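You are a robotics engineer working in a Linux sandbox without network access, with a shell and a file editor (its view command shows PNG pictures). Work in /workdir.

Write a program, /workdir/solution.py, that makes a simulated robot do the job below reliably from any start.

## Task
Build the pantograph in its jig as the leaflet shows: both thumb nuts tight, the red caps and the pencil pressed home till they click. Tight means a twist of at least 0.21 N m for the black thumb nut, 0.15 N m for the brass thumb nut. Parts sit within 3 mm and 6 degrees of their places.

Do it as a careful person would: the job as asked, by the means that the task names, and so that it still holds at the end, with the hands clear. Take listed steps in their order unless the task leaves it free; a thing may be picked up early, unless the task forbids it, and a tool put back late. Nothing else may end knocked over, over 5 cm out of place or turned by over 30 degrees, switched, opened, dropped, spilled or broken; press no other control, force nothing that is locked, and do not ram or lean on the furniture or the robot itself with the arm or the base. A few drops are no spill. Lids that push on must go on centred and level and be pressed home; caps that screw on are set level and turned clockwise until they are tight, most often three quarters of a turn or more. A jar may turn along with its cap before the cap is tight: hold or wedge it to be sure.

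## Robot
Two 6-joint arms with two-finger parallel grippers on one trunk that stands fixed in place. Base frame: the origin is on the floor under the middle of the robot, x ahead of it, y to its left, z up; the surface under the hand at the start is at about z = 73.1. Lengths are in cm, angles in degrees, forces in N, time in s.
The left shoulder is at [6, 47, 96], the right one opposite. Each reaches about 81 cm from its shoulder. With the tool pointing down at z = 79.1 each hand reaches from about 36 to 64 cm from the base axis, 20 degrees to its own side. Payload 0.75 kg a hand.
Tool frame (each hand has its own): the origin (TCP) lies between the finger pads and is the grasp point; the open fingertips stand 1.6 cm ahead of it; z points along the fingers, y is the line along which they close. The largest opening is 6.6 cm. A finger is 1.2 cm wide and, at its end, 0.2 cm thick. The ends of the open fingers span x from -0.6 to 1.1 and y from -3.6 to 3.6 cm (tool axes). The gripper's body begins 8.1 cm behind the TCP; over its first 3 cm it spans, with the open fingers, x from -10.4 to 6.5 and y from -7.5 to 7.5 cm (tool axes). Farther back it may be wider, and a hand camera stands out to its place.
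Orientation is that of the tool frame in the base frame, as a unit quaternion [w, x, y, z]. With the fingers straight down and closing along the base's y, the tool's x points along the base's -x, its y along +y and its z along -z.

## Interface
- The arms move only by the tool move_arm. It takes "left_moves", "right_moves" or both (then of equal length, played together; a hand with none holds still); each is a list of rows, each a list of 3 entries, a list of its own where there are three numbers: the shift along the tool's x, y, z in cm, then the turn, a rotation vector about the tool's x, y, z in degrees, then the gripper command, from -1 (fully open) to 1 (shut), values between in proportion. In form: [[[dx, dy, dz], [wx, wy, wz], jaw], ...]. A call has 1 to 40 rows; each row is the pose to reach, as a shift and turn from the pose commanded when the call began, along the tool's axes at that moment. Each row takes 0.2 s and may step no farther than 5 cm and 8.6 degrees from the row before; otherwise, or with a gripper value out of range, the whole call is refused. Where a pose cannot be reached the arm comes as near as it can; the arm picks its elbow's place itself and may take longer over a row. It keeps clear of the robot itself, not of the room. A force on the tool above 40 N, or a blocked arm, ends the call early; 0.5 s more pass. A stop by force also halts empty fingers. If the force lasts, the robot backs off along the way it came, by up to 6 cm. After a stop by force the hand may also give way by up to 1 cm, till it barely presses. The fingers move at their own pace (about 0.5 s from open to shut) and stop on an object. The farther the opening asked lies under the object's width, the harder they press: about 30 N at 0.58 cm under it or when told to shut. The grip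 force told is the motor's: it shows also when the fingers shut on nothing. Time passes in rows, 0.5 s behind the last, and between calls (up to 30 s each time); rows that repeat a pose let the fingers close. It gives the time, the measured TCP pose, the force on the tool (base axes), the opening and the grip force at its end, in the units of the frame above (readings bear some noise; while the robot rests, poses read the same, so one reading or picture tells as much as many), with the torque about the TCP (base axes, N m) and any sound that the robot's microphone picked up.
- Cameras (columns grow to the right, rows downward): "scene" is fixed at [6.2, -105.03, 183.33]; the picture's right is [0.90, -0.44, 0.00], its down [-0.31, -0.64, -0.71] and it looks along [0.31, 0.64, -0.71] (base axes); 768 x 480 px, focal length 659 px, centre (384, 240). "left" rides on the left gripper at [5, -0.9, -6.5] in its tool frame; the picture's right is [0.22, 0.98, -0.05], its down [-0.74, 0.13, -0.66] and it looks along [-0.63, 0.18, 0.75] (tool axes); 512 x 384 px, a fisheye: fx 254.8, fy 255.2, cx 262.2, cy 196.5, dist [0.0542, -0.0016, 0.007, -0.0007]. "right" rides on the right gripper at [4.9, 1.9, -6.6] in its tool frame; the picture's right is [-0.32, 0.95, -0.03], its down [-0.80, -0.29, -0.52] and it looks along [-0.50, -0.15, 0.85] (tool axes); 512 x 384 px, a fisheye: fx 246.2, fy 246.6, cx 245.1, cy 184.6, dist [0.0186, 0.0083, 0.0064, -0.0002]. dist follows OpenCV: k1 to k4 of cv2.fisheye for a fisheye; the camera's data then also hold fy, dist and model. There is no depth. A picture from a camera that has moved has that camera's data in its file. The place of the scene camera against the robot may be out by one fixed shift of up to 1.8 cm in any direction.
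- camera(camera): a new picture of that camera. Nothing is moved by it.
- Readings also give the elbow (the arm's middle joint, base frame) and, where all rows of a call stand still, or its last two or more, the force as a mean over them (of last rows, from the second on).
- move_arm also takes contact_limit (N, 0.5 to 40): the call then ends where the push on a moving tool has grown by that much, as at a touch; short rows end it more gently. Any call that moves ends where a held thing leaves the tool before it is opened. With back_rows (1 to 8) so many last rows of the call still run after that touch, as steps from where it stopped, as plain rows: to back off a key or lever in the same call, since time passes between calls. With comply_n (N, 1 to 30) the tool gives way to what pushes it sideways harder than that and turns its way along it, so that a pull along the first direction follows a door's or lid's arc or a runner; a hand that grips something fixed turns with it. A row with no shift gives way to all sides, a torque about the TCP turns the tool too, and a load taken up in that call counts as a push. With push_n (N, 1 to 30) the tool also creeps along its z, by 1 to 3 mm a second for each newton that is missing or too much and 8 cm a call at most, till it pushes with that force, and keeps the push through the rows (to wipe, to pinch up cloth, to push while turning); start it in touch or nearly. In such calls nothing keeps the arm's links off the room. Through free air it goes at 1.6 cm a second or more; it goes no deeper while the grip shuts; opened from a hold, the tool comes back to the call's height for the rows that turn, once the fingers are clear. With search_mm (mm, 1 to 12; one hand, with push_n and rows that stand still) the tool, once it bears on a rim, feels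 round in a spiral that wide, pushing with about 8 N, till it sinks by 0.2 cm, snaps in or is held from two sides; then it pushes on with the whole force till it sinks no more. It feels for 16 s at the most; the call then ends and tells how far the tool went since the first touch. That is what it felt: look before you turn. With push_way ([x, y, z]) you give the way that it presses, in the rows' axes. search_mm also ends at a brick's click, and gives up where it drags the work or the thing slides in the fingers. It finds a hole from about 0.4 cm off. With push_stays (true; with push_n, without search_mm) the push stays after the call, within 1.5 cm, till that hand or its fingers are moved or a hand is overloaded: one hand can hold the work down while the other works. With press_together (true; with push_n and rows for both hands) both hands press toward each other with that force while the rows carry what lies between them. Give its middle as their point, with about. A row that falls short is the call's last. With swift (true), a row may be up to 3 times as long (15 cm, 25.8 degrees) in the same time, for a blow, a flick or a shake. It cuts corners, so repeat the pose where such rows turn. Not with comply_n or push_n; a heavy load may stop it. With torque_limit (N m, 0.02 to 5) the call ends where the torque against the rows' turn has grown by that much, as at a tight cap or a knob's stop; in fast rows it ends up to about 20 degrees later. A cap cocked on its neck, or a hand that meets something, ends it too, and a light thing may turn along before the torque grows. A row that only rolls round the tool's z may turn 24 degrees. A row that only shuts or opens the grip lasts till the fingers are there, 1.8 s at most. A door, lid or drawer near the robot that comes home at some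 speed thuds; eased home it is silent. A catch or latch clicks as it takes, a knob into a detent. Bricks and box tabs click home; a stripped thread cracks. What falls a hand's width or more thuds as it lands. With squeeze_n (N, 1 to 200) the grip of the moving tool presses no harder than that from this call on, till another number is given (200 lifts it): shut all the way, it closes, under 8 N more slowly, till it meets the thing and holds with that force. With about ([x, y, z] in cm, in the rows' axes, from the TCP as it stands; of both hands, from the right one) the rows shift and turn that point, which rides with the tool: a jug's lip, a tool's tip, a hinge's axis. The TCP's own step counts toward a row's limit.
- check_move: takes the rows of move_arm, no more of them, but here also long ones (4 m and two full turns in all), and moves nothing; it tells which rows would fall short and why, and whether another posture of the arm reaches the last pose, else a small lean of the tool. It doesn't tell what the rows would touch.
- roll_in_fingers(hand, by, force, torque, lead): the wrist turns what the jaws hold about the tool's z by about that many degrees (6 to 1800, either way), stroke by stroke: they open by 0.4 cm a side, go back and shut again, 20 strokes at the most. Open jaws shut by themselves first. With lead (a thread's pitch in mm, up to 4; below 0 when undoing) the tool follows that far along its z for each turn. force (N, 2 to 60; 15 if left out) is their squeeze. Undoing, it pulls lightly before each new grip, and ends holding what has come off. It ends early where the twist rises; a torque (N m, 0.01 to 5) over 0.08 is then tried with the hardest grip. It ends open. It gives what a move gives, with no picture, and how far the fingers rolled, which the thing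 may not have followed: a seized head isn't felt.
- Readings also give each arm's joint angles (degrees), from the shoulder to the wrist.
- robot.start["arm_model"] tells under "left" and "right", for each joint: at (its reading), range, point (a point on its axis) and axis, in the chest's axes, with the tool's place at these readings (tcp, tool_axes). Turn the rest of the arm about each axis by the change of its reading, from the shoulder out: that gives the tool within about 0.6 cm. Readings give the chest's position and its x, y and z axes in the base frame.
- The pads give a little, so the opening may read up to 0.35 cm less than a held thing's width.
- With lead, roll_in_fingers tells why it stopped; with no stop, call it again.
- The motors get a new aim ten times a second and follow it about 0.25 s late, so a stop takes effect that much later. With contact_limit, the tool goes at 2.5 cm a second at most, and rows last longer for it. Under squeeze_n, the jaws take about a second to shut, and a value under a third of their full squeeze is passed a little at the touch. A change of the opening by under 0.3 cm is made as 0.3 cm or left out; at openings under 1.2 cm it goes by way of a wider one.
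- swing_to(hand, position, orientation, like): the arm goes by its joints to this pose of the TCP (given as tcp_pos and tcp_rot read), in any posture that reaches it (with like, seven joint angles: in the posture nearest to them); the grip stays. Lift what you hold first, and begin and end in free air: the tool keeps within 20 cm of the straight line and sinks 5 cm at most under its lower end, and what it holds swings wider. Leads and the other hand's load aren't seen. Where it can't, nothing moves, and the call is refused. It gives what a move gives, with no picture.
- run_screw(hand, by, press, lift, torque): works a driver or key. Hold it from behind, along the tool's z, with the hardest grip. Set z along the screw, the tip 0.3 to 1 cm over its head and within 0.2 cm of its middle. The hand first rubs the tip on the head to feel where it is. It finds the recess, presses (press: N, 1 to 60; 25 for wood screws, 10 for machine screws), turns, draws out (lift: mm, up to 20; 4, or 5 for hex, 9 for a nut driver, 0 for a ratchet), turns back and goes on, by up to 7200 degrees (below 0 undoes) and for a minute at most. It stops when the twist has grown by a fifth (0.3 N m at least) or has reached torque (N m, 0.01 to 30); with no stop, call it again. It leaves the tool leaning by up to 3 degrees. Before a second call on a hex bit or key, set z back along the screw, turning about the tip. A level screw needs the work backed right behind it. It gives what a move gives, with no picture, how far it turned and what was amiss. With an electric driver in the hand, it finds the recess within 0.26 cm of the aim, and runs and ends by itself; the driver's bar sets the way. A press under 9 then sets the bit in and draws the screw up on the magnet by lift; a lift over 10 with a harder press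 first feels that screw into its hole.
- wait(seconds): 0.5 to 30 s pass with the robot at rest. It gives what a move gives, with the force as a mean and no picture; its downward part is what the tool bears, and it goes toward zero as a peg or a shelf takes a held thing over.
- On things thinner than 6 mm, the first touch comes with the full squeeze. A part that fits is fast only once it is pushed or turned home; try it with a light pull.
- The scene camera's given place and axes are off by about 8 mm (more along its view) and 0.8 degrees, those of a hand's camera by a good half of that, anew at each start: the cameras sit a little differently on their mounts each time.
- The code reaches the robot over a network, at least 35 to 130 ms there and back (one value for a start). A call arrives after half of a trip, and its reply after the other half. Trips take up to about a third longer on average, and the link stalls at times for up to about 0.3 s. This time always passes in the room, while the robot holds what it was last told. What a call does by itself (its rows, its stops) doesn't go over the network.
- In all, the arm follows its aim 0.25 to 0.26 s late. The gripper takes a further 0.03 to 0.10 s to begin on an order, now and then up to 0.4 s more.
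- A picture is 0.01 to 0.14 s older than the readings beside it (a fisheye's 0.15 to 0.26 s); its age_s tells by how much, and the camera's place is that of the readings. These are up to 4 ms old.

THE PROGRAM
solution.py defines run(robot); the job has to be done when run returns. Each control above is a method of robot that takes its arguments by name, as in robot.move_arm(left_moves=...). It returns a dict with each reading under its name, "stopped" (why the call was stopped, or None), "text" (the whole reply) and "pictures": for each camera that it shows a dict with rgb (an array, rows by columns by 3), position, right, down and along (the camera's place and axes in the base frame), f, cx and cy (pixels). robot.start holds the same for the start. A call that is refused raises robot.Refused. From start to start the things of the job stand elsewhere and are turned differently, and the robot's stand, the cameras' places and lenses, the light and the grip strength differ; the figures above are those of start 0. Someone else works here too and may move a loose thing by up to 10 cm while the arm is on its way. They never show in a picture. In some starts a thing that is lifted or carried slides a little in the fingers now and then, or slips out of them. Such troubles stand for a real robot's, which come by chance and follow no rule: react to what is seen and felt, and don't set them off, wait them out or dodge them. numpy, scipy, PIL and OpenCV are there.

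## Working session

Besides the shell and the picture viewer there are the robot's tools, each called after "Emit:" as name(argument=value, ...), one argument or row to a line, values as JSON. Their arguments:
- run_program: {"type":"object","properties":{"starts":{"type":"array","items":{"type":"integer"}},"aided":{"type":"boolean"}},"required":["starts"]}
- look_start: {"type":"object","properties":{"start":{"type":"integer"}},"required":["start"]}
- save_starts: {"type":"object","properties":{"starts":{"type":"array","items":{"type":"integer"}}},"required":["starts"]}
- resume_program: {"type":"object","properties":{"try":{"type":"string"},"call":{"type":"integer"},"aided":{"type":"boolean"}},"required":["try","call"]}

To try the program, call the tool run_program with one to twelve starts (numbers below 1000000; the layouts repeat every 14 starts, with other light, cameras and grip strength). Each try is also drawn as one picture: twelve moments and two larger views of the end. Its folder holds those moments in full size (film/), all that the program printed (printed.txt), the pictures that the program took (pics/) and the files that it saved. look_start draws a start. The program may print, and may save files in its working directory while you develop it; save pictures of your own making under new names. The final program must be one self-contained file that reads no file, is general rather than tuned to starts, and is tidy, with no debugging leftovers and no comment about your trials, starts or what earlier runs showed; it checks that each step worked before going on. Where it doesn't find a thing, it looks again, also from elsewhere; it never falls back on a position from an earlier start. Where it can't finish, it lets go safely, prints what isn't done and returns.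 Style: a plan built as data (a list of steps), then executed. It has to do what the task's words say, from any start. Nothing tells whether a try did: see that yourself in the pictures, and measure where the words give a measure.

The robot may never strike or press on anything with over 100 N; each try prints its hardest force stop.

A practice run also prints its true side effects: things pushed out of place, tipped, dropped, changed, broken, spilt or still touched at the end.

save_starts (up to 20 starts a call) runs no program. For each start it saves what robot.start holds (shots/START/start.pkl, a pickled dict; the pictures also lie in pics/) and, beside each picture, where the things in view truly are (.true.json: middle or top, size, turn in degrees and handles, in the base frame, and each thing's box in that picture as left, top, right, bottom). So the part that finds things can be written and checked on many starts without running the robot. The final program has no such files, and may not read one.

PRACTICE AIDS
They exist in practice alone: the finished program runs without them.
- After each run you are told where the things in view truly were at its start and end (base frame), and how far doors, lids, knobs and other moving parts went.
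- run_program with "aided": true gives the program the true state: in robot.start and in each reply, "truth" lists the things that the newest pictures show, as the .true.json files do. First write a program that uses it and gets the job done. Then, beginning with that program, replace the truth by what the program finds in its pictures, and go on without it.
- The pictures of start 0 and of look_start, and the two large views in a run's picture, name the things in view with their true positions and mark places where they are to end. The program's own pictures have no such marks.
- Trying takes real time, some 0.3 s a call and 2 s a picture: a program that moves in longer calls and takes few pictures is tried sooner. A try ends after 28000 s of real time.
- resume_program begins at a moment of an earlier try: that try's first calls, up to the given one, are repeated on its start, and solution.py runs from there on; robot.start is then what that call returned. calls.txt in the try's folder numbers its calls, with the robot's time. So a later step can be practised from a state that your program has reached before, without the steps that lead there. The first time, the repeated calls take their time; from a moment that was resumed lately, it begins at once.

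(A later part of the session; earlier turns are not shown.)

```bash
cd /workdir && cat src/00_head.py src/10_geometry.py src/20_solids.py src/30_vision.py | cut -c1-220
```

```text
"""Builds the pantograph in its jig.

The jig doubles as a calibration target: a few hand-camera pictures of it give
each arm's joint offsets and camera mount.  From then on every part is found,
and followed in the fingers, by fitting the edges of a small solid model to the
pictures.  PLAN lists the leaflet's steps; each one is carried out and checked.

Lengths are in cm and joint angles in degrees; poses are 4 x 4 matrices.
"""
import itertools
from collections import namedtuple

import cv2
import numpy as np
from scipy.optimize import least_squares
from scipy.spatial import ConvexHull, cKDTree
from scipy.spatial.transform import Rotation


class Failed(Exception):
    """A step, or a part of one, did not work."""


# ---------------------------------------------------------------- geometry

X, Y, Z = np.eye(3)


def pose(place=(0, 0, 0), axes=np.eye(3)):
    place, axes = np.asarray(place, float), np.asarray(axes)
    T = np.zeros(np.broadcast_shapes(place.shape[:-1], axes.shape[:-2]) + (4, 4))
    T[..., :3, :3], T[..., :3, 3], T[..., 3, 3] = axes, place, 1
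    return T


def turn(axis, degrees):
    """The pose(s) turned about coordinate axis 0, 1 or 2."""
    a = np.radians(degrees)
    T = np.broadcast_to(np.eye(4), np.shape(a) + (4, 4)).copy()
    i, j = (axis + 1) % 3, (axis + 2) % 3
    T[..., i, i] = T[..., j, j] = np.cos(a)
    T[..., j, i], T[..., i, j] = np.sin(a), -np.sin(a)
    return T


def inv(T):
    R = np.swapaxes(T[..., :3, :3], -1, -2)
    return pose(-(R @ T[..., :3, 3:])[..., 0], R)


def apply(T, points):
    points = np.asarray(points, float)
    if points.ndim == 1:
        return T[..., :3, :3] @ points + T[..., :3, 3]
    return points @ np.swapaxes(T[..., :3, :3], -1, -2) + T[..., None, :3, 3]


def length(v):
    return np.linalg.norm(v, axis=-1)


def unit(v):
    return v / np.maximum(length(v), 1e-12)[..., None]


def nudge(T, step):
    """T shifted by step[:3] and turned about its own origin by step[3:] (radians)."""
    step = np.asarray(step, float)
    return pose(T[:3, 3] + step[:3], cv2.Rodrigues(step[3:])[0] @ T[:3, :3])


def difference(A, B):
    """The step that nudges B to A."""
    spin = Rotation.from_matrix(A[:3, :3] @ B[:3, :3].T).as_rotvec()
    return np.r_[A[:3, 3] - B[:3, 3], spin]


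def raised(T, by):
    return pose(np.multiply.outer(by, Z)) @ T


def bearing(v):
    return np.degrees(np.arctan2(v[..., 1], v[..., 0]))


def tilt(T):
    return np.degrees(np.arccos(np.clip(T[..., 2, 2], -1, 1)))


def wrap(angle, period=360):
    return (angle + period / 2) % period - period / 2


# -------------------------------------------------------------- kinematics

SHOULDER = {"left": np.array([6, 47, 96.]), "right": np.array([6, -47, 96.])}
JOINT_SIGN = {"left": np.array([-1, 1, 1, -1, 1, -1.]), "right": np.ones(6)}
JOINT_AXIS = (2, 1, 1, 2, 1, 2)
LINKS = pose([(0, 0, 0), (6, 0, 30), (0, 0, 20), (0, 0, 10), (0, 0, 7), (0, 0, 12.96)])
UPPER_ARM, FOREARM, HAND = np.hypot(6, 30), 30., 19.96
CRANK = np.degrees(np.arctan2(6, 30))
LOWEST = np.array([-175, -85, 2, -175, -105, -175.])
HIGHEST = np.array([175, 70, 178, 175, 126, 175.])


def links(side, q):
    """The frames at the far ends of the six links; the last is the tool's."""
    T, frames = pose(SHOULDER[side]), []
    for j, axis in enumerate(JOINT_AXIS):
        T = T @ turn(axis, q[..., j]) @ LINKS[j]
        frames.append(T)
    return frames


def forward(side, q):
    return links(side, np.asarray(q, float))[-1]


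def jacobian(side, q, point=None):
    """The step (see nudge) of a point that rides on the tool, per degree of each joint."""
    frames = links(side, q)
    point = frames[-1][:3, 3] if point is None else point
    axes = np.array([T[:3, axis] for T, axis in zip(frames, JOINT_AXIS)])
    hubs = np.array([SHOULDER[side]] + [T[:3, 3] for T in frames[:-1]])
    return np.radians(np.c_[np.cross(axes, point - hubs), axes].T)


def inverse(side, T):
    """Joint angles for the tool pose(s), elbow up; NaN where the arm is too short."""
    wrist = T[..., :3, 3] - HAND * T[..., :3, 2] - SHOULDER[side]
    span = length(wrist)
    with np.errstate(invalid="ignore"):
        at_shoulder = np.arccos((UPPER_ARM**2 + span**2 - FOREARM**2) / (2 * UPPER_ARM * span))
        at_elbow = np.arccos((UPPER_ARM**2 + FOREARM**2 - span**2) / (2 * UPPER_ARM * FOREARM))
    q0 = bearing(wrist)
    q1 = np.degrees(np.arccos(wrist[..., 2] / span) - at_shoulder) - CRANK
    q2 = 180 - np.degrees(at_elbow) + CRANK
    rest = turn(1, -q1 - q2) @ turn(2, -q0) @ T
    q3 = wrap(bearing(rest[..., :3, 2]), 180)
    rest = turn(2, -q3) @ rest
    q4 = np.degrees(np.arctan2(rest[..., 0, 2], rest[..., 2, 2]))
    q5 = np.degrees(np.arctan2(rest[..., 1, 0], rest[..., 1, 1]))
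    return np.stack([q0, q1, q2, q3, q4, q5], -1)


def read_joints(side, reply):
    """The joint readings, made finer by the reading of the tool's pose."""
    q = np.delete(reply[side + "_joint angles"], 2) * JOINT_SIGN[side]
    axes = Rotation.from_quat(np.roll(reply[side + "_tcp_rot"], -1)).as_matrix()
    gap = difference(pose(reply[side + "_tcp_pos"], axes), forward(side, q))
    weight = np.repeat([1 / .008, 1 / .0006], 3)
    J = jacobian(side, q) * weight[:, None]
    return q + np.linalg.solve(J.T @ J + np.eye(6) / .03**2, J.T @ (gap * weight))


# ------------------------------------------------------------------ solids

# Middle and spread of log(R/G), log(B/G) and log(G), taking the table as white.
COLOURS = {
    "table": ((0, 0, -.05), (.04, .04, .25)),
    "plate": ((-.30, -.07, -.8), (.08, .09, .45)),
    "board": ((-.165, .125, -1), (.05, .06, .5)),
    "wood": ((.14, -.2, -1.4), (.11, .1, .55)),
    "pale wood": ((.16, -.31, -.4), (.06, .1, .35)),
    "red wood": ((.43, -.17, -1.1), (.12, .11, .4)),
    "tube": ((.3, -.4, -.95), (.09, .12, .4)),
    "grey": ((-.06, .075, -.85), (.05, .055, .45)),
    "steel": ((-.02, .03, -.45), (.06, .06, .5)),
    "white": ((0, 0, -.25), (.045, .045, .45)),
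    "black": ((-.035, .04, -1.75), (.07, .08, .4)),
    "brass": ((.2, -1, -.6), (.12, .35, .7)),
    "red": ((1.4, .05, -1.6), (.45, .35, .8)),
    "green": ((-.8, -.44, -.75), (.22, .18, .4)),
}
TINTS = np.array(list(COLOURS.values()))


def box(x, y, z):
    """The corners of a box; a single number stands for a span of minus to plus that."""
    spans = [s if np.ndim(s) else (-s, s) for s in (x, y, z)]
    return np.array(list(itertools.product(*spans)), float)


def ring(radius, z, at=(0, 0), sides=20):
    a = (np.arange(sides) + .5) * 2 * np.pi / sides
    radius = radius * 2 / (1 + np.cos(np.pi / sides))
    return np.c_[at[0] + radius * np.cos(a), at[1] + radius * np.sin(a), np.full(sides, z)]


def lathe(*profile, at=(0, 0), sides=20):
    """The corners of a turned piece with a convex profile of (radius, z) pairs."""
    return np.vstack([ring(radius, z, at, sides) for radius, z in profile])


def oblong(x, y, z):
    return np.array([(x, y, z), (-x, y, z), (-x, -y, z), (x, -y, z)])


class Solid:
    """A union of convex pieces, with points along its edges to match with pictures.

    pieces are (colour, corners); holes are (colour, rim), anticlockwise seen from outside.
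    """

    def __init__(self, pieces, holes=(), scale=1.):
        self.planes, self.balls, edges, volumes = [], [], [], []
        names = list(COLOURS)
        for colour, corners in pieces:
            corners = corners * scale
            hull = ConvexHull(corners)
            normals, middle = hull.equations[:, :3], corners.mean(0)
            self.planes.append(np.unique(hull.equations.round(5), axis=0))
            self.balls.append((middle, length(corners - middle).max()))
            volumes.append(hull.volume)
            for (face, k), other in np.ndenumerate(hull.neighbors):
                if other > face and normals[face] @ normals[other] < .9999:
                    a, b = corners[np.delete(hull.simplices[face], k)]
                    edges.append((a, b, normals[face], normals[other], names.index(colour), False))
        for colour, rim in holes:
            up = unit(np.cross(rim[1] - rim[0], rim[2] - rim[1]))
            for a, b in zip(rim * scale, np.roll(rim, -1, 0) * scale):
                edges.append((a, b, up, unit(np.cross(up, b - a)), names.index(colour), True))
        a, b, first, second, colour, rim = map(np.array, zip(*edges))
        counts = np.maximum(1, np.round(length(b - a) / .2)).astype(int)
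        i = np.repeat(np.arange(len(edges)), counts)
        self.steps = ((b - a) / counts[:, None])[i]
        self.points = a[i] + self.steps * np.concatenate([np.arange(n) + .5 for n in counts])[:, None]
        self.sides, self.tints, self.rim = np.stack([first[i], second[i]]), TINTS[colour[i]], rim[i]
        self.sharp = (first * second).sum(1)[i] < .72
        self.rank, self.lengthy = np.arange(len(i)) * .618034 % 1, counts[i] > 50
        self.corners = np.vstack([corners for _, corners in pieces]) * scale
        self.low, self.high = self.corners.min(0), self.corners.max(0)
        self.middle, self.radius = (self.low + self.high) / 2, length(self.high - self.low) / 2
        self.balance = np.average([middle for middle, _ in self.balls], 0, volumes)
        cloud = np.vstack([self.corners, self.points])
        self.cloud = cloud[np.unique(np.round(cloud / .45), axis=0, return_index=True)[1]]
        inner = np.random.default_rng(0).uniform(self.low, self.high, (1500, 3))
        depth = np.array([(inner @ p[:, :3].T + p[:, 3]).max(1) for p in self.planes])
        deep = np.flatnonzero(depth.min(0) < -.1)[:20]
        self.inner = inner[deep]
        self.inner_tints = TINTS[[names.index(pieces[k][0]) for k in depth.argmin(0)[deep]]]

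    def facing(self, eye):
        """Which edge points show as an outline or a crease from the eye."""
        first, second = ((eye - self.points) * self.sides).sum(-1) > 0
        return np.flatnonzero(np.where(self.rim, first, (first ^ second) | (first & self.sharp)))

    def hides(self, eye, points, grow=-.01):
        """Whether the solid stands between the eye and each of the points."""
        hidden, rays = np.zeros(len(points), bool), points - eye
        squares = (rays * rays).sum(1)
        for planes, (middle, radius) in zip(self.planes, self.balls):
            nearest = eye + rays * np.clip(rays @ (middle - eye) / squares, 0, 1)[:, None]
            i = np.flatnonzero(~hidden & (length(nearest - middle) < radius + 2 * abs(grow)))
            slope = planes[:, :3] @ rays[i].T + 1e-12
            t = (grow - planes[:, :3] @ eye - planes[:, 3])[:, None] / slope
            enter = np.where(slope < 0, t, 0).max(0, initial=0)
            hidden[i] = enter < np.where(slope > 0, t, 1).min(0, initial=1)
        return hidden

    def distance(self, points, far=3.):
        """How far the points are outside the solid, up to `far`; never too much."""
        flat = points.reshape(-1, 3)
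        gaps, squares = np.full(len(flat), far), np.einsum("ij,ij->i", flat, flat)
        for planes, (middle, radius) in zip(self.planes, self.balls):
            i = np.flatnonzero(squares - 2 * flat @ middle < (radius + far)**2 - middle @ middle)
            gaps[i] = np.minimum(gaps[i], (planes[:, :3] @ flat[i].T + planes[:, 3:]).max(0))
        return gaps.reshape(points.shape[:-1])


# One finger in the tool's frame, with y counted outwards from its pad.
FINGER = Solid([("black", np.vstack([box((-.13, .8), (0, .2), (1.5, 1.58)),
                                     box((-1.3, 2), (.5, 2.2), (-4.1, -4)),
                                     box((-2.2, 2.05), (.7, 2.6), (-8.1, -6))])),
                ("black", np.vstack([box((1, 2), (.53, 2.5), (-6, -4)),
                                     box((1, 2.7), (.58, 2.55), (-5.5, -4.5))]))])
PALM = Solid([("black", box(2.3, 7.5, (-10.3, -7.3))),
              ("black", box((-4, 2), 2.2, (-20, -8.3))),
              ("black", box((2, 6.5), 2.9, (-9.6, -7))),
              ("black", np.array([(x, y, z) for y in (-2.2, 2.2) for x, z in (
                  (-10.4, -9.6), (-11.5, -11.8), (-7.8, -14), (-4, -13), (-4, -11.5))]))])
LOWER_ARM = Solid([("black", box(3, 4, (-30, 2)))])
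PLATFORM = Solid([("black", box((10, 19.5), 65, (70, 84)))])


# The jig's frame has its origin on the plate under the tracer and x towards the apex.
# Sizes are those of a kit whose long bars measure 30 cm; each kit's scale is measured.
PITCH = 14.03
STATIONS = {"tracer": (0, 0), "anchor": (0, 18.036), "left": (10.748, 9.018),
            "apex": (21.496, 0), "right": (10.748, -9.018), "pencil": (0, -18.036)}
PLATE, BOARD, RAIL, BAR, DECK = .84, .64, 1.45, .615, 1.42


def make_jig(scale):
    outline = [(-3.61, -21.08), (2.11, -21.08), (24.51, -3.12), (24.51, 3.12), (3.1, 22.17),
               (-3.61, 22.17)]
    frame = np.append(STATIONS["anchor"], 0)
    rest = apply(pose((2.79, -15.68, 0)) @ turn(2, 40), box(.715, 1.335, (0, 2.09)))
    pivots = [STATIONS[name] for name in ("left", "apex", "right")]
    fittings = [box(1.39, 1.39, (0, 1.195)), box(2.335, 2.95, (0, .62)) + frame, rest]
    fittings += [lathe((1.395, 0), (1.395, .845), at=at) for at in pivots]
    rims = [oblong(.78, .78, 1.195), oblong(1.73, 2.36, .62) + frame]
    rims += [ring(.752, .845, at) for at in pivots]
    plate = np.array([(x, y, z) for x, y in outline for z in (-PLATE, 0)])
    return Solid([("plate", plate)] + [("wood", piece) for piece in fittings],
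                 [("wood", rim) for rim in rims], scale)


# A place to hold a part: the point between the pads, the width there, the bearings of the tool's x
# in the part's frame, and how far the fingertips may reach past the point, with the cost of each depth.
Hold = namedtuple("Hold", "point width bearings depths")
PITCHES = np.r_[-180:-30:15, -30:70:5, 70:110:10, 120:180:15]
FINGERTIP = np.array([.3, 0, 1.58])
ROUND = 24


class Part(Solid):
    """A solid that is handled: its symmetry about z, the ways it can lie, and its grasps."""

    def __init__(self, pieces, holes, symmetry, holds, scale):
        super().__init__(pieces, holes, scale)
        self.symmetry, self.spins = symmetry, turn(2, np.arange(symmetry) * 360 / symmetry)
        self.stances = self.find_stances()
        self.rank[self.lengthy] *= 3     # a bar's ends and holes tell more than its long sides
        if holds:
            self.find_grasps(holds, scale)

    def find_grasps(self, holds, scale):
        """Tool poses in the part's frame at which the shut fingers touch it only where they should."""
        point, width, angle, depth, pitch, cost = map(np.array, zip(*(
            (hold.point, hold.width * scale, angle, depth, pitch, cost) for hold in holds
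            for angle in hold.bearings for depth, cost in hold.depths.items() for pitch in PITCHES)))
        grasps = (pose(point * scale) @ turn(2, angle) @ turn(1, 180 - pitch)
                  @ pose(np.outer(depth * scale, Z) - FINGERTIP))
        finger = grasps @ pose(np.outer(width / 2 + .15, Y))
        fits = FINGER.distance(apply(inv(finger), self.cloud)).min(1) > .1
< truncated lines 337-404 >
...ial(.95, 1.64, {.6: 0}), axial(.7, 1.64, {.4: 1}),
                            axial(1.15, 1.64, {.2: 3, 0: 7, -.2: 12})]),
        "brass thumb nut": nut("brass", 1.27, .6, .315),
        "black thumb nut": nut("black", 1.62, .75, .415),
        "pencil": ([("green", lathe((.365, 1.), (.365, 8.77))), ("green", lathe((.66, 4.1), (.66, 5.55))),
                    ("pale wood", lathe((.04, 0), (.36, 1.)))], [], ROUND,
                   [axial(7., .73, {.9: 0}), axial(4.9, 1.32, {.35: 2})]),
        "pencil stand": ([("tube", lathe((.76, 0), (.76, 4.6)))], [], ROUND, []),
        "tracer stand": ([("wood", box(1.395, 1.395, (0, 1.17)))], [], 4, []),
    }
    return {name: Part(*shape, scale) for name, shape in shapes.items()}


# ------------------------------------------------------------------ vision

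WOBBLE = np.repeat([.04, .0015], 3)      # how far a calibrated camera may be from its reckoned pose
Edges = namedtuple("Edges", "points normals tints crowded")


class Thing:
    """Something on the table: its solid, where it is believed to be, and how surely."""

    def __init__(self, name, solid, T):
        self.name, self.solid, self.T = name, solid, T
        self.slack = np.zeros((6, 6))    # maps six unit errors to a step (see nudge)
        self.match = 0.                  # the share of its edges that the last pictures showed
        self.seen = 0                    # how many edge points were in view there
        self.astray = T is None          # it has to be looked for
        self.sought = None               # where it was last looked for
        self.fast, self.built, self.setbacks = False, False, 0

    @property
    def middle(self):
        return self.sought if self.T is None else apply(self.T, self.solid.middle)

    def hides(self, eye, points, grow=-.01):
        back = inv(self.T)
        return self.solid.hides(apply(back, eye), apply(back, points), grow)


def likeness(tint, wanted):
    """From 0 to 1, how well measured tints agree with (middle, spread) pairs."""
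    wanted = np.asarray(wanted)
    return 1 / (1 + ((((tint - wanted[..., 0, :]) / wanted[..., 1, :])**2).sum(-1) / 5)**2)


class View:
    """One fisheye picture with the pose of its camera."""

    def __init__(self, picture, T):
        self.focal = np.array([picture["f"], picture["fy"]])
        self.centre = np.array([picture["cx"], picture["cy"]])
        self.bend = np.append(np.array(picture["dist"])[::-1], 1)
        self.T = self.reckoned = T
        self.slack = WOBBLE
        self.image = cv2.GaussianBlur(np.float32(picture["rgb"]), (0, 0), .7)
        self.size = np.array(self.image.shape[1::-1])
        self.slopes = [cv2.Sobel(self.image, -1, d, 1 - d, scale=1 / 8) for d in (1, 0)]
        self.noise = max(.25, float(np.median(length(self.slopes[0][::3, ::3]))))
        self.grid = np.stack(np.meshgrid(*(np.arange(1.5, n, 4) for n in self.size)), -1)
        self.rays = self.unproject(self.grid).reshape(-1, 3)
        self.free = np.ones(self.image.shape[:2], bool)
        self.cover(self.rays[:, 2] < np.cos(1.05))
        self.tint, self.odd, self.ridges = None, None, {}

    def balance(self, white):
        red, green, blue = np.moveaxis(np.log((self.image + 4) / np.float32(white + 4)), -1, 0)
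        self.tint = cv2.GaussianBlur(np.dstack([red - green, blue - green, green]), (0, 0), .7)
        ground = cv2.resize(cv2.medianBlur(np.uint8(self.image[::4, ::4]), 31), tuple(self.size))
        contrast = length(np.log((self.image + 4) / (np.float32(ground) + 4)))
        self.odd = .2 + .8 * np.minimum(contrast / .25, 1)**2

    def pixels_of(self, rays):
        """The pixels round the given ones of self.rays."""
        return cv2.resize(np.uint8(rays).reshape(self.grid.shape[:2]) * 255, tuple(self.size)) > 0

    def cover(self, rays):
        self.free &= ~self.pixels_of(rays)

    def dull(self, rays, colour):
        """Notes that the colour is to be expected along these rays."""
        self.odd[self.pixels_of(rays) & (likeness(self.tint, COLOURS[colour]) > .5)] = .2

    def project(self, points, T=np.eye(4)):
        """The pixels of points that are given in the frame(s) T."""
        p = apply(inv(self.T) @ T, points)
        radius = np.hypot(p[..., 0], p[..., 1]) + 1e-9
        angle = np.arctan2(radius, p[..., 2])
        spread = angle * np.polyval(self.bend, np.minimum(angle * angle, 2.)) / radius
        return self.centre + self.focal * p[..., :2] * spread[..., None]

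    def unproject(self, pixels):
        flat = (pixels - self.centre) / self.focal
        angles = np.linspace(0, 1.4, 200)
        angle = np.interp(length(flat), angles * np.polyval(self.bend, angles**2), angles)[..., None]
        return np.concatenate([unit(flat) * np.sin(angle), np.cos(angle)], -1)

    def on_level(self, z, rays=None):
        """Where rays, in the camera's frame, meet the level z."""
        ways = (self.rays if rays is None else rays) @ self.T[:3, :3].T
        return self.T[:3, 3] + ways * ((z - self.T[2, 3]) / np.minimum(ways[:, 2], -.02))[:, None]

    def index(self, pixels):
        """Rows and columns of the pixels, and whether each shows anything of use."""
        whole = np.rint(pixels).astype(int)
        inside = ((whole >= 3) & (whole < self.size - 3)).all(-1)
        at = whole[..., 1] * inside, whole[..., 0] * inside
        return at, inside & self.free[at]

    def edges(self, solid, T, others=(), spacing=2.5):
        """The solid's edge points that should show, with their outward normals in the picture."""
        eye = apply(inv(T), self.T[:3, 3])
        i = solid.facing(eye)
        pixels = self.project(solid.points[i], T)
        along = self.project(solid.points[i] + solid.steps[i] / 100, T) - pixels
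        keep = self.index(pixels)[1]
        keep[keep] = ~solid.hides(eye, solid.points[i[keep]])
        for other in others:
            keep[keep] = ~other.hides(self.T[:3, 3], apply(T, solid.points[i[keep]]))
        i, pixels, along = i[keep], pixels[keep], along[keep]
        normals = unit(along[:, ::-1] * (1, -1))
        outward = solid.sides[1, i] + solid.sides[0, i] * ~solid.rim[i, None]
        outward = self.project(solid.points[i] + outward / 100, T) - pixels
        normals *= np.where((normals * outward).sum(1) < 0, -1, 1)[:, None]
        a, b = cKDTree(pixels).query_pairs(4.5, output_type="ndarray").T
        gap = np.abs(((pixels[a] - pixels[b]) * normals[a]).sum(1))
        twins = (gap > .7) & (gap < 3.4) & (np.abs((normals[a] * normals[b]).sum(1)) > .96)
        crowded = np.isin(np.arange(len(i)), np.r_[a[twins], b[twins]])
        keep = solid.rank[i] < 100 * length(along) / spacing
        return Edges(solid.points[i[keep]], normals[keep], solid.tints[i[keep]], crowded[keep])

    def offsets(self, pixels, edges, spread):
        """How far along their normals the picture's edges lie from the pixels, and how surely."""
        steps = np.arange(-int(2.5 * spread) - 4, int(2.5 * spread) + 3)
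        lines = np.float32(pixels[:, None] + edges.normals[:, None] * steps[:, None])
        gx, gy, tint = (cv2.remap(m, lines, None, cv2.INTER_LINEAR) for m in self.slopes + [self.tint])
        nx, ny = edges.normals.T[..., None, None]
        slope, askew = length(gx * nx + gy * ny) / self.noise, length(gx * ny - gy * nx) / self.noise
        before, peak, after = slope[:, 2:-2], slope[:, 3:-1], slope[:, 4:]
        found = (peak > before) & (peak >= after) & (peak > 2.2) & (askew[:, 3:-1] < .45 * peak + 1)
        found &= self.index(lines[:, 3:-1])[1]
        offset = steps[3:-1] + found * .5 * (before - after) / np.minimum(before - 2 * peak + after, -1e-6)
        weight = found * peak / (peak + 6) * np.exp(-.5 * (offset / spread)**2)
        weight *= .1 + .9 * likeness(tint[:, 1:-3], edges.tints[:, None])
        total = weight.sum(1)
        return (weight * offset).sum(1) / (total + 1e-12), total / (total + .06)

    def ridge(self, width):
        """For eight directions, how clearly an edge runs within `width` of each pixel."""
        if width not in self.ridges:
            gx, gy = self.slopes
            xx, xy, yy = (np.einsum("ijk,ijk->ij", a, b) for a, b in ((gx, gx), (gx, gy), (gy, gy)))
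            maps = []
            for angle in np.arange(8) * np.pi / 4:
                swing = (xx - yy) / 2 * np.float32(np.cos(angle)) + xy * np.float32(np.sin(angle))
                excess = np.sqrt(np.abs((xx + yy) / 2 + swing)) - np.sqrt(np.abs((xx + yy) / 2 - swing))
                excess = np.maximum(cv2.blur(excess, (3, 3)) / self.noise - .5, 0)
                excess = cv2.dilate(excess / (excess + 4), np.ones((2 * width + 1,) * 2))
                maps.append(cv2.GaussianBlur(excess, (0, 0), .3 + .7 * width))
            self.ridges[width] = np.array(maps)
        return self.ridges[width]


def colour_score(views, solid, poses):
    """For each pose, how far the solid's inside shows its colours."""
    good, count = 0, 4
    for view in views:
        at, shown = view.index(view.project(solid.inner, poses))
        good = good + (likeness(view.tint[at], solid.inner_tints) * view.odd[at] * shown).sum(-1)
        count = count + shown.sum(-1)
    return good / count


def edge_score(views, solid, poses, width, others=(), within=np.inf):
    """For each of several like poses, how far the solid's edges (`within` that y) lie on the pictures' edges."""
    good, count = np.zeros(len(poses)), 6
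    for view in views:
        edges = view.edges(solid, poses[0], others)
        some = np.flatnonzero(abs(edges.points[:, 1]) < within)
        some = some[::len(some) // 50 + 1]
        direction = np.rint(bearing(edges.normals[some]) / 22.5).astype(int) % 8
        at, shown = view.index(view.project(edges.points[some], poses))
        good += np.where(shown, view.ridge(width)[(direction,) + at], .2).sum(-1)
        count += len(direction)
    return good / count


def grope(views, thing, others=()):
    """The pose within the thing's slack that suits the pictures best, to a pixel or two."""
    random, best = np.random.default_rng(1), np.zeros((1, 6))
    for spread, width in ((1.2, 2), (.5, 2), (.25, 0), (.12, 0)):
        tries = np.vstack([best, best[random.integers(len(best), size=600)]
                           + random.normal(size=(600, 6)) * spread])
        steps = tries @ thing.slack.T
        poses = pose(thing.T[:3, 3] + steps[:, :3],
                     Rotation.from_rotvec(steps[:, 3:]).as_matrix() @ thing.T[:3, :3])
        score = edge_score(views, thing.solid, poses, width, others) - .003 * (tries**2).sum(1)
        best = tries[np.argsort(-score - .4 * colour_score(views, thing.solid, poses))[:12]]
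    return nudge(thing.T, thing.slack @ best[0])


def fit(views, loose, fixed, starts=None, spreads=(2, 1.4, 1, .8)):
    """Moves the cameras and the loose things, within their slack, onto the pictures' edges.

    Returns the information matrix of the steps, the loose things' first.
    """
    movers, things = list(loose) + list(views), list(loose) + list(fixed)
    beliefs = [thing.T for thing in loose] + [view.reckoned for view in views]
    firmness = [np.linalg.inv(t.slack @ t.slack.T + np.diag(WOBBLE / 10)**2) for t in loose]
    firmness += [np.diag(view.slack**-2.) for view in views]
    for thing, T in zip(loose, starts or ()):
        thing.T = T
    for round_, spread in enumerate(spreads):
        H, pull = np.zeros((6 * len(movers),) * 2), np.zeros(6 * len(movers))
        for k, (mover, belief, firm) in enumerate(zip(movers, beliefs, firmness)):
            H[6 * k:6 * k + 6, 6 * k:6 * k + 6] = firm
            pull[6 * k:6 * k + 6] = firm @ difference(belief, mover.T)
        if round_ % 2 == 0:
            shown = {(view, thing): view.edges(thing.solid, thing.T, [t for t in things if t is not thing])
                     for view in views for thing in things if thing in loose or thing.name == "jig"}
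        weights = {thing: [] for _, thing in shown}
        for (view, thing), edges in shown.items():
            if not len(edges.points):
                continue
            points = apply(thing.T, edges.points)
            pixels = view.project(points)
            slope = np.stack([((view.project(points + d / 1e3) - pixels) * edges.normals).sum(1)
                              for d in (X, Y, Z)], 1) * 1e3
            offset, weight = view.offsets(pixels, edges, spread)
            weights[thing].extend(weight)
            weight = weight * np.where(edges.crowded, .15, 1) / spread**2
            A = np.zeros((len(points), len(movers), 6))
            for mover, sign in ((view, -1), (thing, 1)):
                if mover in movers:
                    A[:, movers.index(mover)] = sign * np.c_[slope, np.cross(points - mover.T[:3, 3], slope)]
            A = A.reshape(len(points), -1)
            H += A.T @ (A * weight[:, None])
            pull += A.T @ (weight * offset)
        for mover, step in zip(movers, np.linalg.solve(H, pull).reshape(-1, 6)):
            mover.T = nudge(mover.T, step)
    for thing, weight in weights.items():
        thing.seen, thing.match = len(weight), sum(weight) / (len(weight) + 2)
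    return H


def blobs(view, colour):
    """The patches of a colour, largest first, as masks over view.rays."""
    at, shown = view.index(view.grid)
    mask = np.uint8(shown & (likeness(view.tint[at], COLOURS[colour]) > .5))
    _, labels, stats, _ = cv2.connectedComponentsWithStats(mask, connectivity=4)
    return [labels.ravel() == 1 + k for k in np.argsort(-stats[1:, 4]) if stats[1 + k, 4] > 15]


def rough_jig(view, jig, guesses, slack):
    """The jig's pose, to some millimetres, from where the picture is green and where white."""
    patches = blobs(view, "plate")
    if not patches:
        return None
    at, shown = view.index(view.grid)
    bare = shown & (likeness(view.tint[at], COLOURS["table"]) > .3)
    green = patches[0].reshape(bare.shape)
    near = [cv2.dilate(np.uint8(mask), np.ones((5, 5))) > 0 for mask in (bare, green)]
    sparse = np.arange(bare.size).reshape(bare.shape) % 37 == 0
    inside, outside = (view.rays[(mask & (by | sparse)).ravel()] for mask, by in zip((green, bare), near))
    rays, sign = np.vstack([inside, outside]), np.repeat([1, -1], [len(inside), len(outside)])
    walls = jig.planes[0][np.abs(jig.planes[0][:, 2]) < .5]

    def misfit(step, guess):
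        camera = inv(nudge(guess, step * slack)) @ view.T
        ways = rays @ camera[:3, :3].T
        reach = camera[2, 3] / np.maximum(-ways[:, 2], .05)
        beyond = ((camera[:3, 3] + ways * reach[:, None]) @ walls[:, :3].T + walls[:, 3]).max(1)
        return np.r_[np.maximum(0, sign * beyond / reach * 200 + 3), 3 * step]

    fits = [(least_squares(misfit, np.zeros(6), args=(guess,), loss="soft_l1", f_scale=3,
                           max_nfev=40), guess) for guess in guesses]
    best, guess = min(fits, key=lambda pair: pair[0].cost)
    return nudge(guess, best.x * slack)
```

```bash
cd /workdir && cat src/40_arm.py src/50_rig.py | cut -c1-220
```

```text
# -------------------------------------------------------------------- arms

OPEN = 6.6
PARKED = np.array([0, -25, 115, 0, 75, 0.])
DROOP = np.array([0, 0, .26, 0, .1, 0])          # reading less aim, in the middle of the friction
FRICTION = np.array([.11, 0, .5, .1, .3, .12])
STIFFNESS = np.array([.75, 3.1, 4.5, 1.36, 2, .18])    # N m per degree


def solve(side, q, T, grip=np.eye(4), hinge=None):
    """Joint angles near q that bring `grip`, a frame on the tool, as near as can be to T.

    With a `hinge` the shoulder keeps still, and the tool turns about that axis to make up for it.
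    """
    start, q = q, np.array(q, float)
    weight, drag = np.diag([1, 1, 1, 6, 6, 6.]), np.array([.003, .003, .003, .015, .003, .003])**2
    if hinge is not None:
        weight[3:, 3:] -= 5.2 * np.outer(hinge, hinge)
        drag[1] = 900
    for _ in range(8):
        now = forward(side, q) @ grip
        J, gap = weight @ jacobian(side, q, now[:3, 3]), weight @ difference(T, now)
        step = np.linalg.solve(J.T @ J + np.diag(drag + .004 * length(gap[:3])),
                               J.T @ gap + drag * (start - q))
        q += step
        if np.abs(step).max() < .01:
            break
    return q


class Arm:
    """One arm.  Joint angles are the true ones, that is, readings plus calibrated offsets."""

    def __init__(self, robot, side):
        self.robot, self.side = robot, side
        self.offsets = np.zeros(6)
        self.base = np.eye(4)            # from the arm's own frame to the common one
        self.sag = {-1: 3.4, 1: .3}      # the shoulder's lag when it lifts and when it lowers
        self.trim = np.zeros(6)
        self.opening = OPEN
        self.held, self.grip = None, np.eye(4)
        self.heard = ""
        self.note(robot.start)
        self.aim, self.adrift = self.reading, True
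        picture = robot.start["pictures"][side]
        axes = Rotation.from_matrix(np.array([picture[k] for k in ("right", "down", "along")]).T)
        self.mount = inv(self.tool) @ pose(picture["position"], axes.as_matrix())
        self.white = None

    def note(self, reply):
        self.reply, self.reading = reply, read_joints(self.side, reply)
        self.width, self.force = reply[self.side + "_grip_width"], np.array(reply[self.side + "_force"])
        self.heard += "".join(line for line in reply["text"].splitlines() if line.startswith("heard"))
        if self.held:
            self.held.T = self.tool @ self.grip

    @property
    def q(self):
        return self.reading + self.offsets

    @property
    def tool(self):
        return self.tool_at(self.q)

    @property
    def twist(self):
        """The torque with which the hand turns clockwise about its own axis."""
        return -np.dot(self.reply[self.side + "_ft_torque"], forward(self.side, self.reading)[:3, 2])

    def tool_at(self, q):
        return self.base @ forward(self.side, q)

    def joints_for(self, T):
        return inverse(self.side, inv(self.base) @ T)

    def near(self, q, T, **how):
        return solve(self.side, q, inv(self.base) @ T, **how)

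    def outward(self, T):
        """Level axes with x from the shoulder towards T."""
        return turn(2, bearing(T[:3, 3] - SHOULDER[self.side]))[:3, :3]

    def reaches(self, q):
        readings = q - self.offsets
        return ((readings > LOWEST + 3) & (readings < HIGHEST - (3, 0, 3, 3, 3, 3))).all(-1)

    def bodies(self, q, width):
        """The solids of the arm's far end, fingers first, with their poses at the joint angles."""
        frames = links(self.side, q)
        tool = self.base @ frames[5]
        jaws = [pose(sign * Y * width / 2, np.diag([1, sign, 1])) for sign in (1, -1)]
        return [(FINGER, tool @ jaw) for jaw in jaws] + [(PALM, tool), (LOWER_ARM, self.base @ frames[3])]

    def shift(self, q, by):
        """Joint angles from q on that move the tool along a straight line."""
        T, path, count = self.tool_at(q), [q], int(np.ceil(length(by) / 2))
        for k in range(count):
            path.append(self.near(path[-1], pose(by * ((k + 1) / count)**1.3) @ T))
        return path

    def load(self, q):
        """The weight's moment about the shoulder; about 1 at the jig."""
        frames = links(self.side, q)
        out = [length(frames[k][..., :2, 3] - SHOULDER[self.side][:2]) for k in (1, 3, 5)]
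        return np.maximum(.3, (.45 * out[0] + .41 * out[1] + .14 * out[2]) / 43.5)

    def swing(self, aim):
        """Aims at joint readings outright, which also tells exactly what the command is."""
        T = forward(self.side, aim)
        self.note(self.robot.swing_to(
            hand=self.side, position=T[:3, 3].tolist(),
            orientation=np.roll(Rotation.from_matrix(T[:3, :3]).as_quat(), 1).tolist(),
            like=np.insert(aim * JOINT_SIGN[self.side], 2, 0).tolist()))
        self.aim, self.adrift = aim, False

    def play(self, aims, **options):
        """Sends joint aims as rows; returns False if the robot stopped the call."""
        rows, aims = [self.aim], list(np.clip(aims, LOWEST, HIGHEST - .05))
        while aims:
            step = difference(forward(self.side, aims[0]), forward(self.side, rows[-1]))
            count = int(max(length(step[:3]) / 4.8, length(step[3:]) / .14)) + 1
            if count > 1:
                aims[:1] = np.linspace(rows[-1], aims[0], count + 1)[1:]
            else:
                rows.append(aims.pop(0))
        for first in range(1, len(rows), 40):
            batch = np.array(rows[first:first + 40])
            steps = inv(forward(self.side, self.aim)) @ forward(self.side, batch)
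            spins = Rotation.from_matrix(steps[:, :3, :3]).as_rotvec(degrees=True)
            jaw = float(np.clip(1 - 2 * self.opening / OPEN, -1, 1))
            moves = [[step[:3, 3].tolist(), spin.tolist(), jaw] for step, spin in zip(steps, spins)]
            self.note(self.robot.move_arm(**{self.side + "_moves": moves}, **options))
            self.aim = batch[-1]
            self.adrift |= "out of reach" in self.reply["text"]
            if self.reply["stopped"] or "measured one" in self.reply["text"]:
                self.aim, self.adrift = self.reading, True
                if self.held and "left the tool" in self.reply["text"]:
                    part, self.held = self.held, None
                    part.astray = True
                    raise Failed(f"the {part.name} slipped from the fingers")
                return False
        return True

    def follow(self, path, rest=0, learn=True, **options):
        """Moves along joint angles, one to a row, aiming past them by the joints' friction."""
        path = np.array([self.q, *path])
        moves = np.diff(path, axis=0)
        ways, way = [], np.zeros(6)
        for move in [moves[0], *moves]:
            way = np.clip(way + move / (.3 * FRICTION + .02), -1, 1)
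            ways.append(way)
        ways, load = np.array(ways), self.load(path)
        lag = DROOP - FRICTION * ways
        lag[:, 1] = load * np.interp(ways[:, 1], (-1, 1), (self.sag[-1], self.sag[1]))
        aims = path - self.offsets - lag + self.trim
        if abs(aims[0, 1] - self.aim[1]) < .5 or len(path) == 2:
            aims = aims[1:]
        done = self.play([*aims] + [aims[-1]] * rest, **options)
        if done and learn and abs(way[1]) == 1 and abs(path[-1, 1] - path[max(0, len(path) - 5), 1]) > 1:
            sag = (self.reading[1] - self.aim[1]) / load[-1]
            self.sag[way[1]] += np.clip(.3 * (sag - self.sag[way[1]]), -.3, .3)
        return done

    def glide(self, q, rest=0):
        self.trim[:] = 0
        return self.follow(between(self.q, q), rest)

    def creep(self, T, grip, pace=.4, hinge=None):
        """Takes `grip` straight to T while its friction holds the shoulder; returns the aimed angles."""
        start, path = self.tool @ grip, [self.q]
        hinge = turn(2, self.q[0])[:3, 1] if hinge is None else hinge
        gap = difference(T, start)
        count = int(max(length(gap[:3]) / pace, length(gap[3:]) / .1)) + 1
        for k in range(count):
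            path.append(self.near(path[-1], nudge(start, gap * (k + 1) / count), grip=grip, hinge=hinge))
        self.follow(path[1:])
        return path[-1]

    def settle(self, T, grip, across, upright=.12, tries=6, points=np.zeros((1, 3)), hinge=None):
        """Creeps through free air till the points of `grip` are that near to their places."""
        for _ in range(tries):
            miss = self.creep(T, grip, hinge=hinge) - self.q
            self.trim += np.clip(.35 * miss, -.15, .15) * (1, 0, 1, 1, 1, 1)
            gaps = apply(self.tool @ grip, points) - apply(T, points)
            if length(gaps[:, :2]).max() < across and abs(gaps[:, 2].mean()) < upright:
                return True
        return False

    def bear(self, path, down, outs=0, **options):
        """Presses `grip`, which is in touch, down with about that force (and outwards with `outs`) along a path."""
        T = forward(self.side, path[0]) @ self.grip
        forces = np.outer(outs, self.outward(T)[:, 0]) - down * Z
        torques = forces @ np.degrees(jacobian(self.side, path[0], T[:3, 3])[:3]) / 100
        lag = DROOP - FRICTION * (0, 0, 1, 0, 0, 0)
        lag[1] = self.load(path[0]) * (.65 * self.sag[1] + .35 * self.sag[-1])
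        return self.play(path - self.offsets - lag + self.trim + torques / STIFFNESS, **options)

    def ease(self):
        """Stops bearing down."""
        if not self.adrift:
            self.follow([self.q], rest=1)

    def withdraw(self):
        self.creep(raised(self.tool, 2.5), np.eye(4))

    def arc(self, T, grip, pace):
        """Joint angles that turn `grip` about the vertical through T, as far as a still shoulder allows."""
        heading, path, leans = bearing((self.tool @ grip)[:3, 0]), [self.q], [90]
        while True:
            q = self.near(path[-1], pose(T[:3, 3]) @ turn(2, heading + pace * len(path)), grip=grip,
                          hinge=self.hinge(path[-1], grip))
            leans.append(tilt(self.tool_at(q) @ grip))
            if abs(q[5]) > max(166, abs(path[-1][5])) or leans[-1] > max(4, leans[-2]):
                return path[1:] or path
            path.append(q)

    def hinge(self, q, grip):
        """The axis about which the tool gives as it turns `grip`; a leaning tool rocks on its pads."""
        return (forward(self.side, q) if tilt(grip) < 177 else turn(2, q[0]))[:3, 1]

    def fingers(self, opening, **options):
        self.opening = opening
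        self.play([self.aim] * 2, **options)


def between(a, b):
    """Joint angles from after a up to b, in steps that make an easy pace."""
    span = np.abs(b - a)
    count = int(max(span[:3].max() / 3, span[3:5].max() / 6, span[5] / 7.5)) + 1
    return np.linspace(a, b, count + 1)[1:]


# ------------------------------------------------------------- calibration

TABLE_GUESS = 73.1
SIGHT = unit(np.array([0, -.27, 1]))             # in a hand's picture, clear of the fingers


def leaning(azimuth, lean, roll):
    """Tool axes: pointing down, then leant outwards along the azimuth."""
    return turn(2, azimuth) @ turn(1, 180 - np.asarray(lean)) @ turn(2, roll)


class Rig:
    """The two arms and their cameras, calibrated against the jig."""

    def __init__(self, robot):
        self.robot = robot
        self.arms = [Arm(robot, side) for side in SHOULDER]
        self.scale, self.table = 1., TABLE_GUESS
        self.jig = Thing("jig", make_jig(1.), None)

    def other(self, arm):
        return self.arms[arm is self.arms[0]]

    def limbs(self, arm):
        return [Thing("limb", *body) for body in arm.bodies(arm.q, arm.width)]

    def picture(self, arm):
        """A view from the arm's camera, with the robot's own parts left out."""
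        view = View(self.robot.camera(camera=arm.side)["pictures"][arm.side], arm.tool @ arm.mount)
        eye, far = view.T[:3, 3], apply(view.T, view.rays * 100)
        for limb in self.limbs(arm)[:2] + self.limbs(self.other(arm)):
            view.cover(limb.hides(eye, far, .06))
        if arm.white is None:
            at, shown = view.index(view.grid)
            colours = view.image[at][shown & (view.on_level(self.table)[:, 0] < 68).reshape(shown.shape)]
            arm.white = np.median(colours[colours[:, 1] > .75 * np.percentile(colours[:, 1], 90)], 0)
        view.balance(arm.white)
        return view

    def facing(self, arm, target, distance, azimuth, lean, roll):
        """Joint angles that show the target from that far; the azimuth counts from the arm's."""
        axes = leaning(bearing(target - SHOULDER[arm.side]) + azimuth, lean, roll)
        eye = arm.mount[:3, 3] + np.multiply.outer(distance, arm.mount[:3, :3] @ SIGHT)
        return arm.joints_for(pose(target) @ axes @ pose(-eye))

    def find_jig(self, arm):
        """Looks for the green plate from high up, and returns its pose as this arm reckons it."""
        middle = self.jig.solid.middle * (.7, 1, 0)
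        for y in (0, -18, 18):
            q = self.facing(arm, np.array([50, y, self.table]), 38, 0, 10, 0)
            if not arm.reaches(q):
                continue
            arm.glide(q, rest=1)
            view = self.picture(arm)
            for patch in blobs(view, "plate")[:1]:
                spot = np.median(view.on_level(self.table + PLATE)[patch], 0)
                guesses = pose(spot) @ turn(2, np.arange(-60, 61, 30)) @ pose(-middle)
                T = rough_jig(view, self.jig.solid, guesses, np.array([8, 8, 3, .08, .08, .6]))
                if self.sight_jig(view, T) is not None:
                    return view.reckoned @ inv(view.T) @ T
        raise Failed("the jig is not to be seen")

    def sight_jig(self, view, T):
        """Fits the camera to the jig, which stands roughly at T; returns the fit's information."""
        self.jig.T, view.slack = T, np.repeat([2, .08], 3)
        H = fit([view], [], [self.jig], spreads=(4, 3, 2.5, 2, 1.5, 1, .8, .8))
        return H if self.jig.match > .7 and self.jig.seen > 120 else None

    def sight_poses(self, arm, jig, count):
        """Postures, as unlike as can be, that show the jig from well above it."""
        random = np.random.default_rng(2)
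        targets = apply(jig, random.uniform((1, -7, 0), (11, 7, 0), (600, 3)))
        q = self.facing(arm, targets, *random.uniform((16, -50, -20, -150), (28, 50, 45, 150), (600, 4)).T)
        q = q[arm.reaches(q) & (q[:, 4] > 15) & (q[:, 2] > 35) & (q[:, 1] < 62)]
        tool = inv(jig) @ arm.tool_at(q)
        palm = apply(tool, PALM.corners)
        q = q[(tool[:, 2, 3] > 9) & (palm[..., 2].min(1) > 12) & (palm[..., 0].max(1) < 22)]
        chosen = [q[np.abs(q[:, 5]).argmin()]]
        while len(chosen) < count:
            gaps = length((q[:, None] - chosen) / (8, 15, 25, 25, 25, 70)).min(1)
            chosen.append(q[gaps.argmax()])
        return sorted(chosen, key=lambda angles: angles[5])

    def calibrate(self):
        """Finds the jig, the kit's scale, and each arm's offsets and camera mount."""
        for arm in self.arms:
            arm.swing(PARKED)
        sightings = {}
        for arm in self.arms:
            jig, sightings[arm] = self.find_jig(arm), []
            level = pose(jig[:3, 3]) @ turn(2, bearing(jig[:3, 0]))
            for q in self.sight_poses(arm, raised(level, self.table + PLATE - jig[2, 3]), 10):
                arm.follow([*between(arm.q, q - (0, 6, 0, 0, 0, 0)), q - (0, 3, 0, 0, 0, 0), q], rest=3)
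                view = self.picture(arm)
                T = rough_jig(view, self.jig.solid, [level], np.array([3, 3, 3, .08, .08, .1]))
                H = None if T is None else self.sight_jig(view, T)
                if H is not None:
                    to_jig = np.kron(np.eye(2), T[:3, :3].T)
                    doubt = to_jig @ np.linalg.inv(H) @ to_jig.T + np.diag(WOBBLE / 2)**2
                    sightings[arm].append((arm.reading, inv(T) @ view.T,
                                           np.linalg.cholesky(np.linalg.inv(doubt)).T))
            arm.glide(PARKED)
            if len(sightings[arm]) < 6:
                raise Failed(f"the {arm.side} hand's camera does not show the jig well enough")
        self.adjust(sightings, level)

    def adjust(self, sightings, level):
        """Solves for all that makes the reckoned camera poses agree with the sighted ones."""
        mounts = [arm.mount for arm in self.arms]
        per_arm = np.r_[1, .6, .6, 2.5, 2.5, 2.5, .5, .5, .7, [.012] * 3, [.1] * 3, .005, .005, 0]

        def misfit(x):
            self.scale = 1 + .1 * x[4]
            self.jig.T = nudge(level, np.r_[5 * x[:3], 0, 0, .2 * x[3]])
            errors = [x]
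            for arm, mount, y in zip(self.arms, mounts, x[5:].reshape(2, -1) * per_arm):
                shoulder = pose(SHOULDER[arm.side])
                arm.offsets, arm.mount = y[:6], nudge(mount, y[6:12])
                arm.base = nudge(shoulder, y[12:]) @ inv(shoulder)
                readings, sighted, weights = map(np.array, zip(*sightings[arm]))
                reckoned = inv(self.jig.T) @ arm.tool_at(readings + arm.offsets) @ arm.mount
                spin = Rotation.from_matrix((sighted @ inv(reckoned))[:, :3, :3]).as_rotvec()
                gap = np.c_[sighted[:, :3, 3] * self.scale - reckoned[:, :3, 3], spin]
                errors.append((weights @ gap[..., None]).ravel())
            return np.concatenate(errors)

        x = least_squares(misfit, np.zeros(5 + 2 * len(per_arm)), max_nfev=15).x
        result = least_squares(misfit, x, loss="cauchy", f_scale=3, max_nfev=25)
        if np.median(np.abs(misfit(result.x))) > 2:
            raise Failed("the pictures of the jig do not agree with each other")
        self.jig.solid = make_jig(self.scale)
        self.table = self.jig.T[2, 3] - PLATE * self.scale
```

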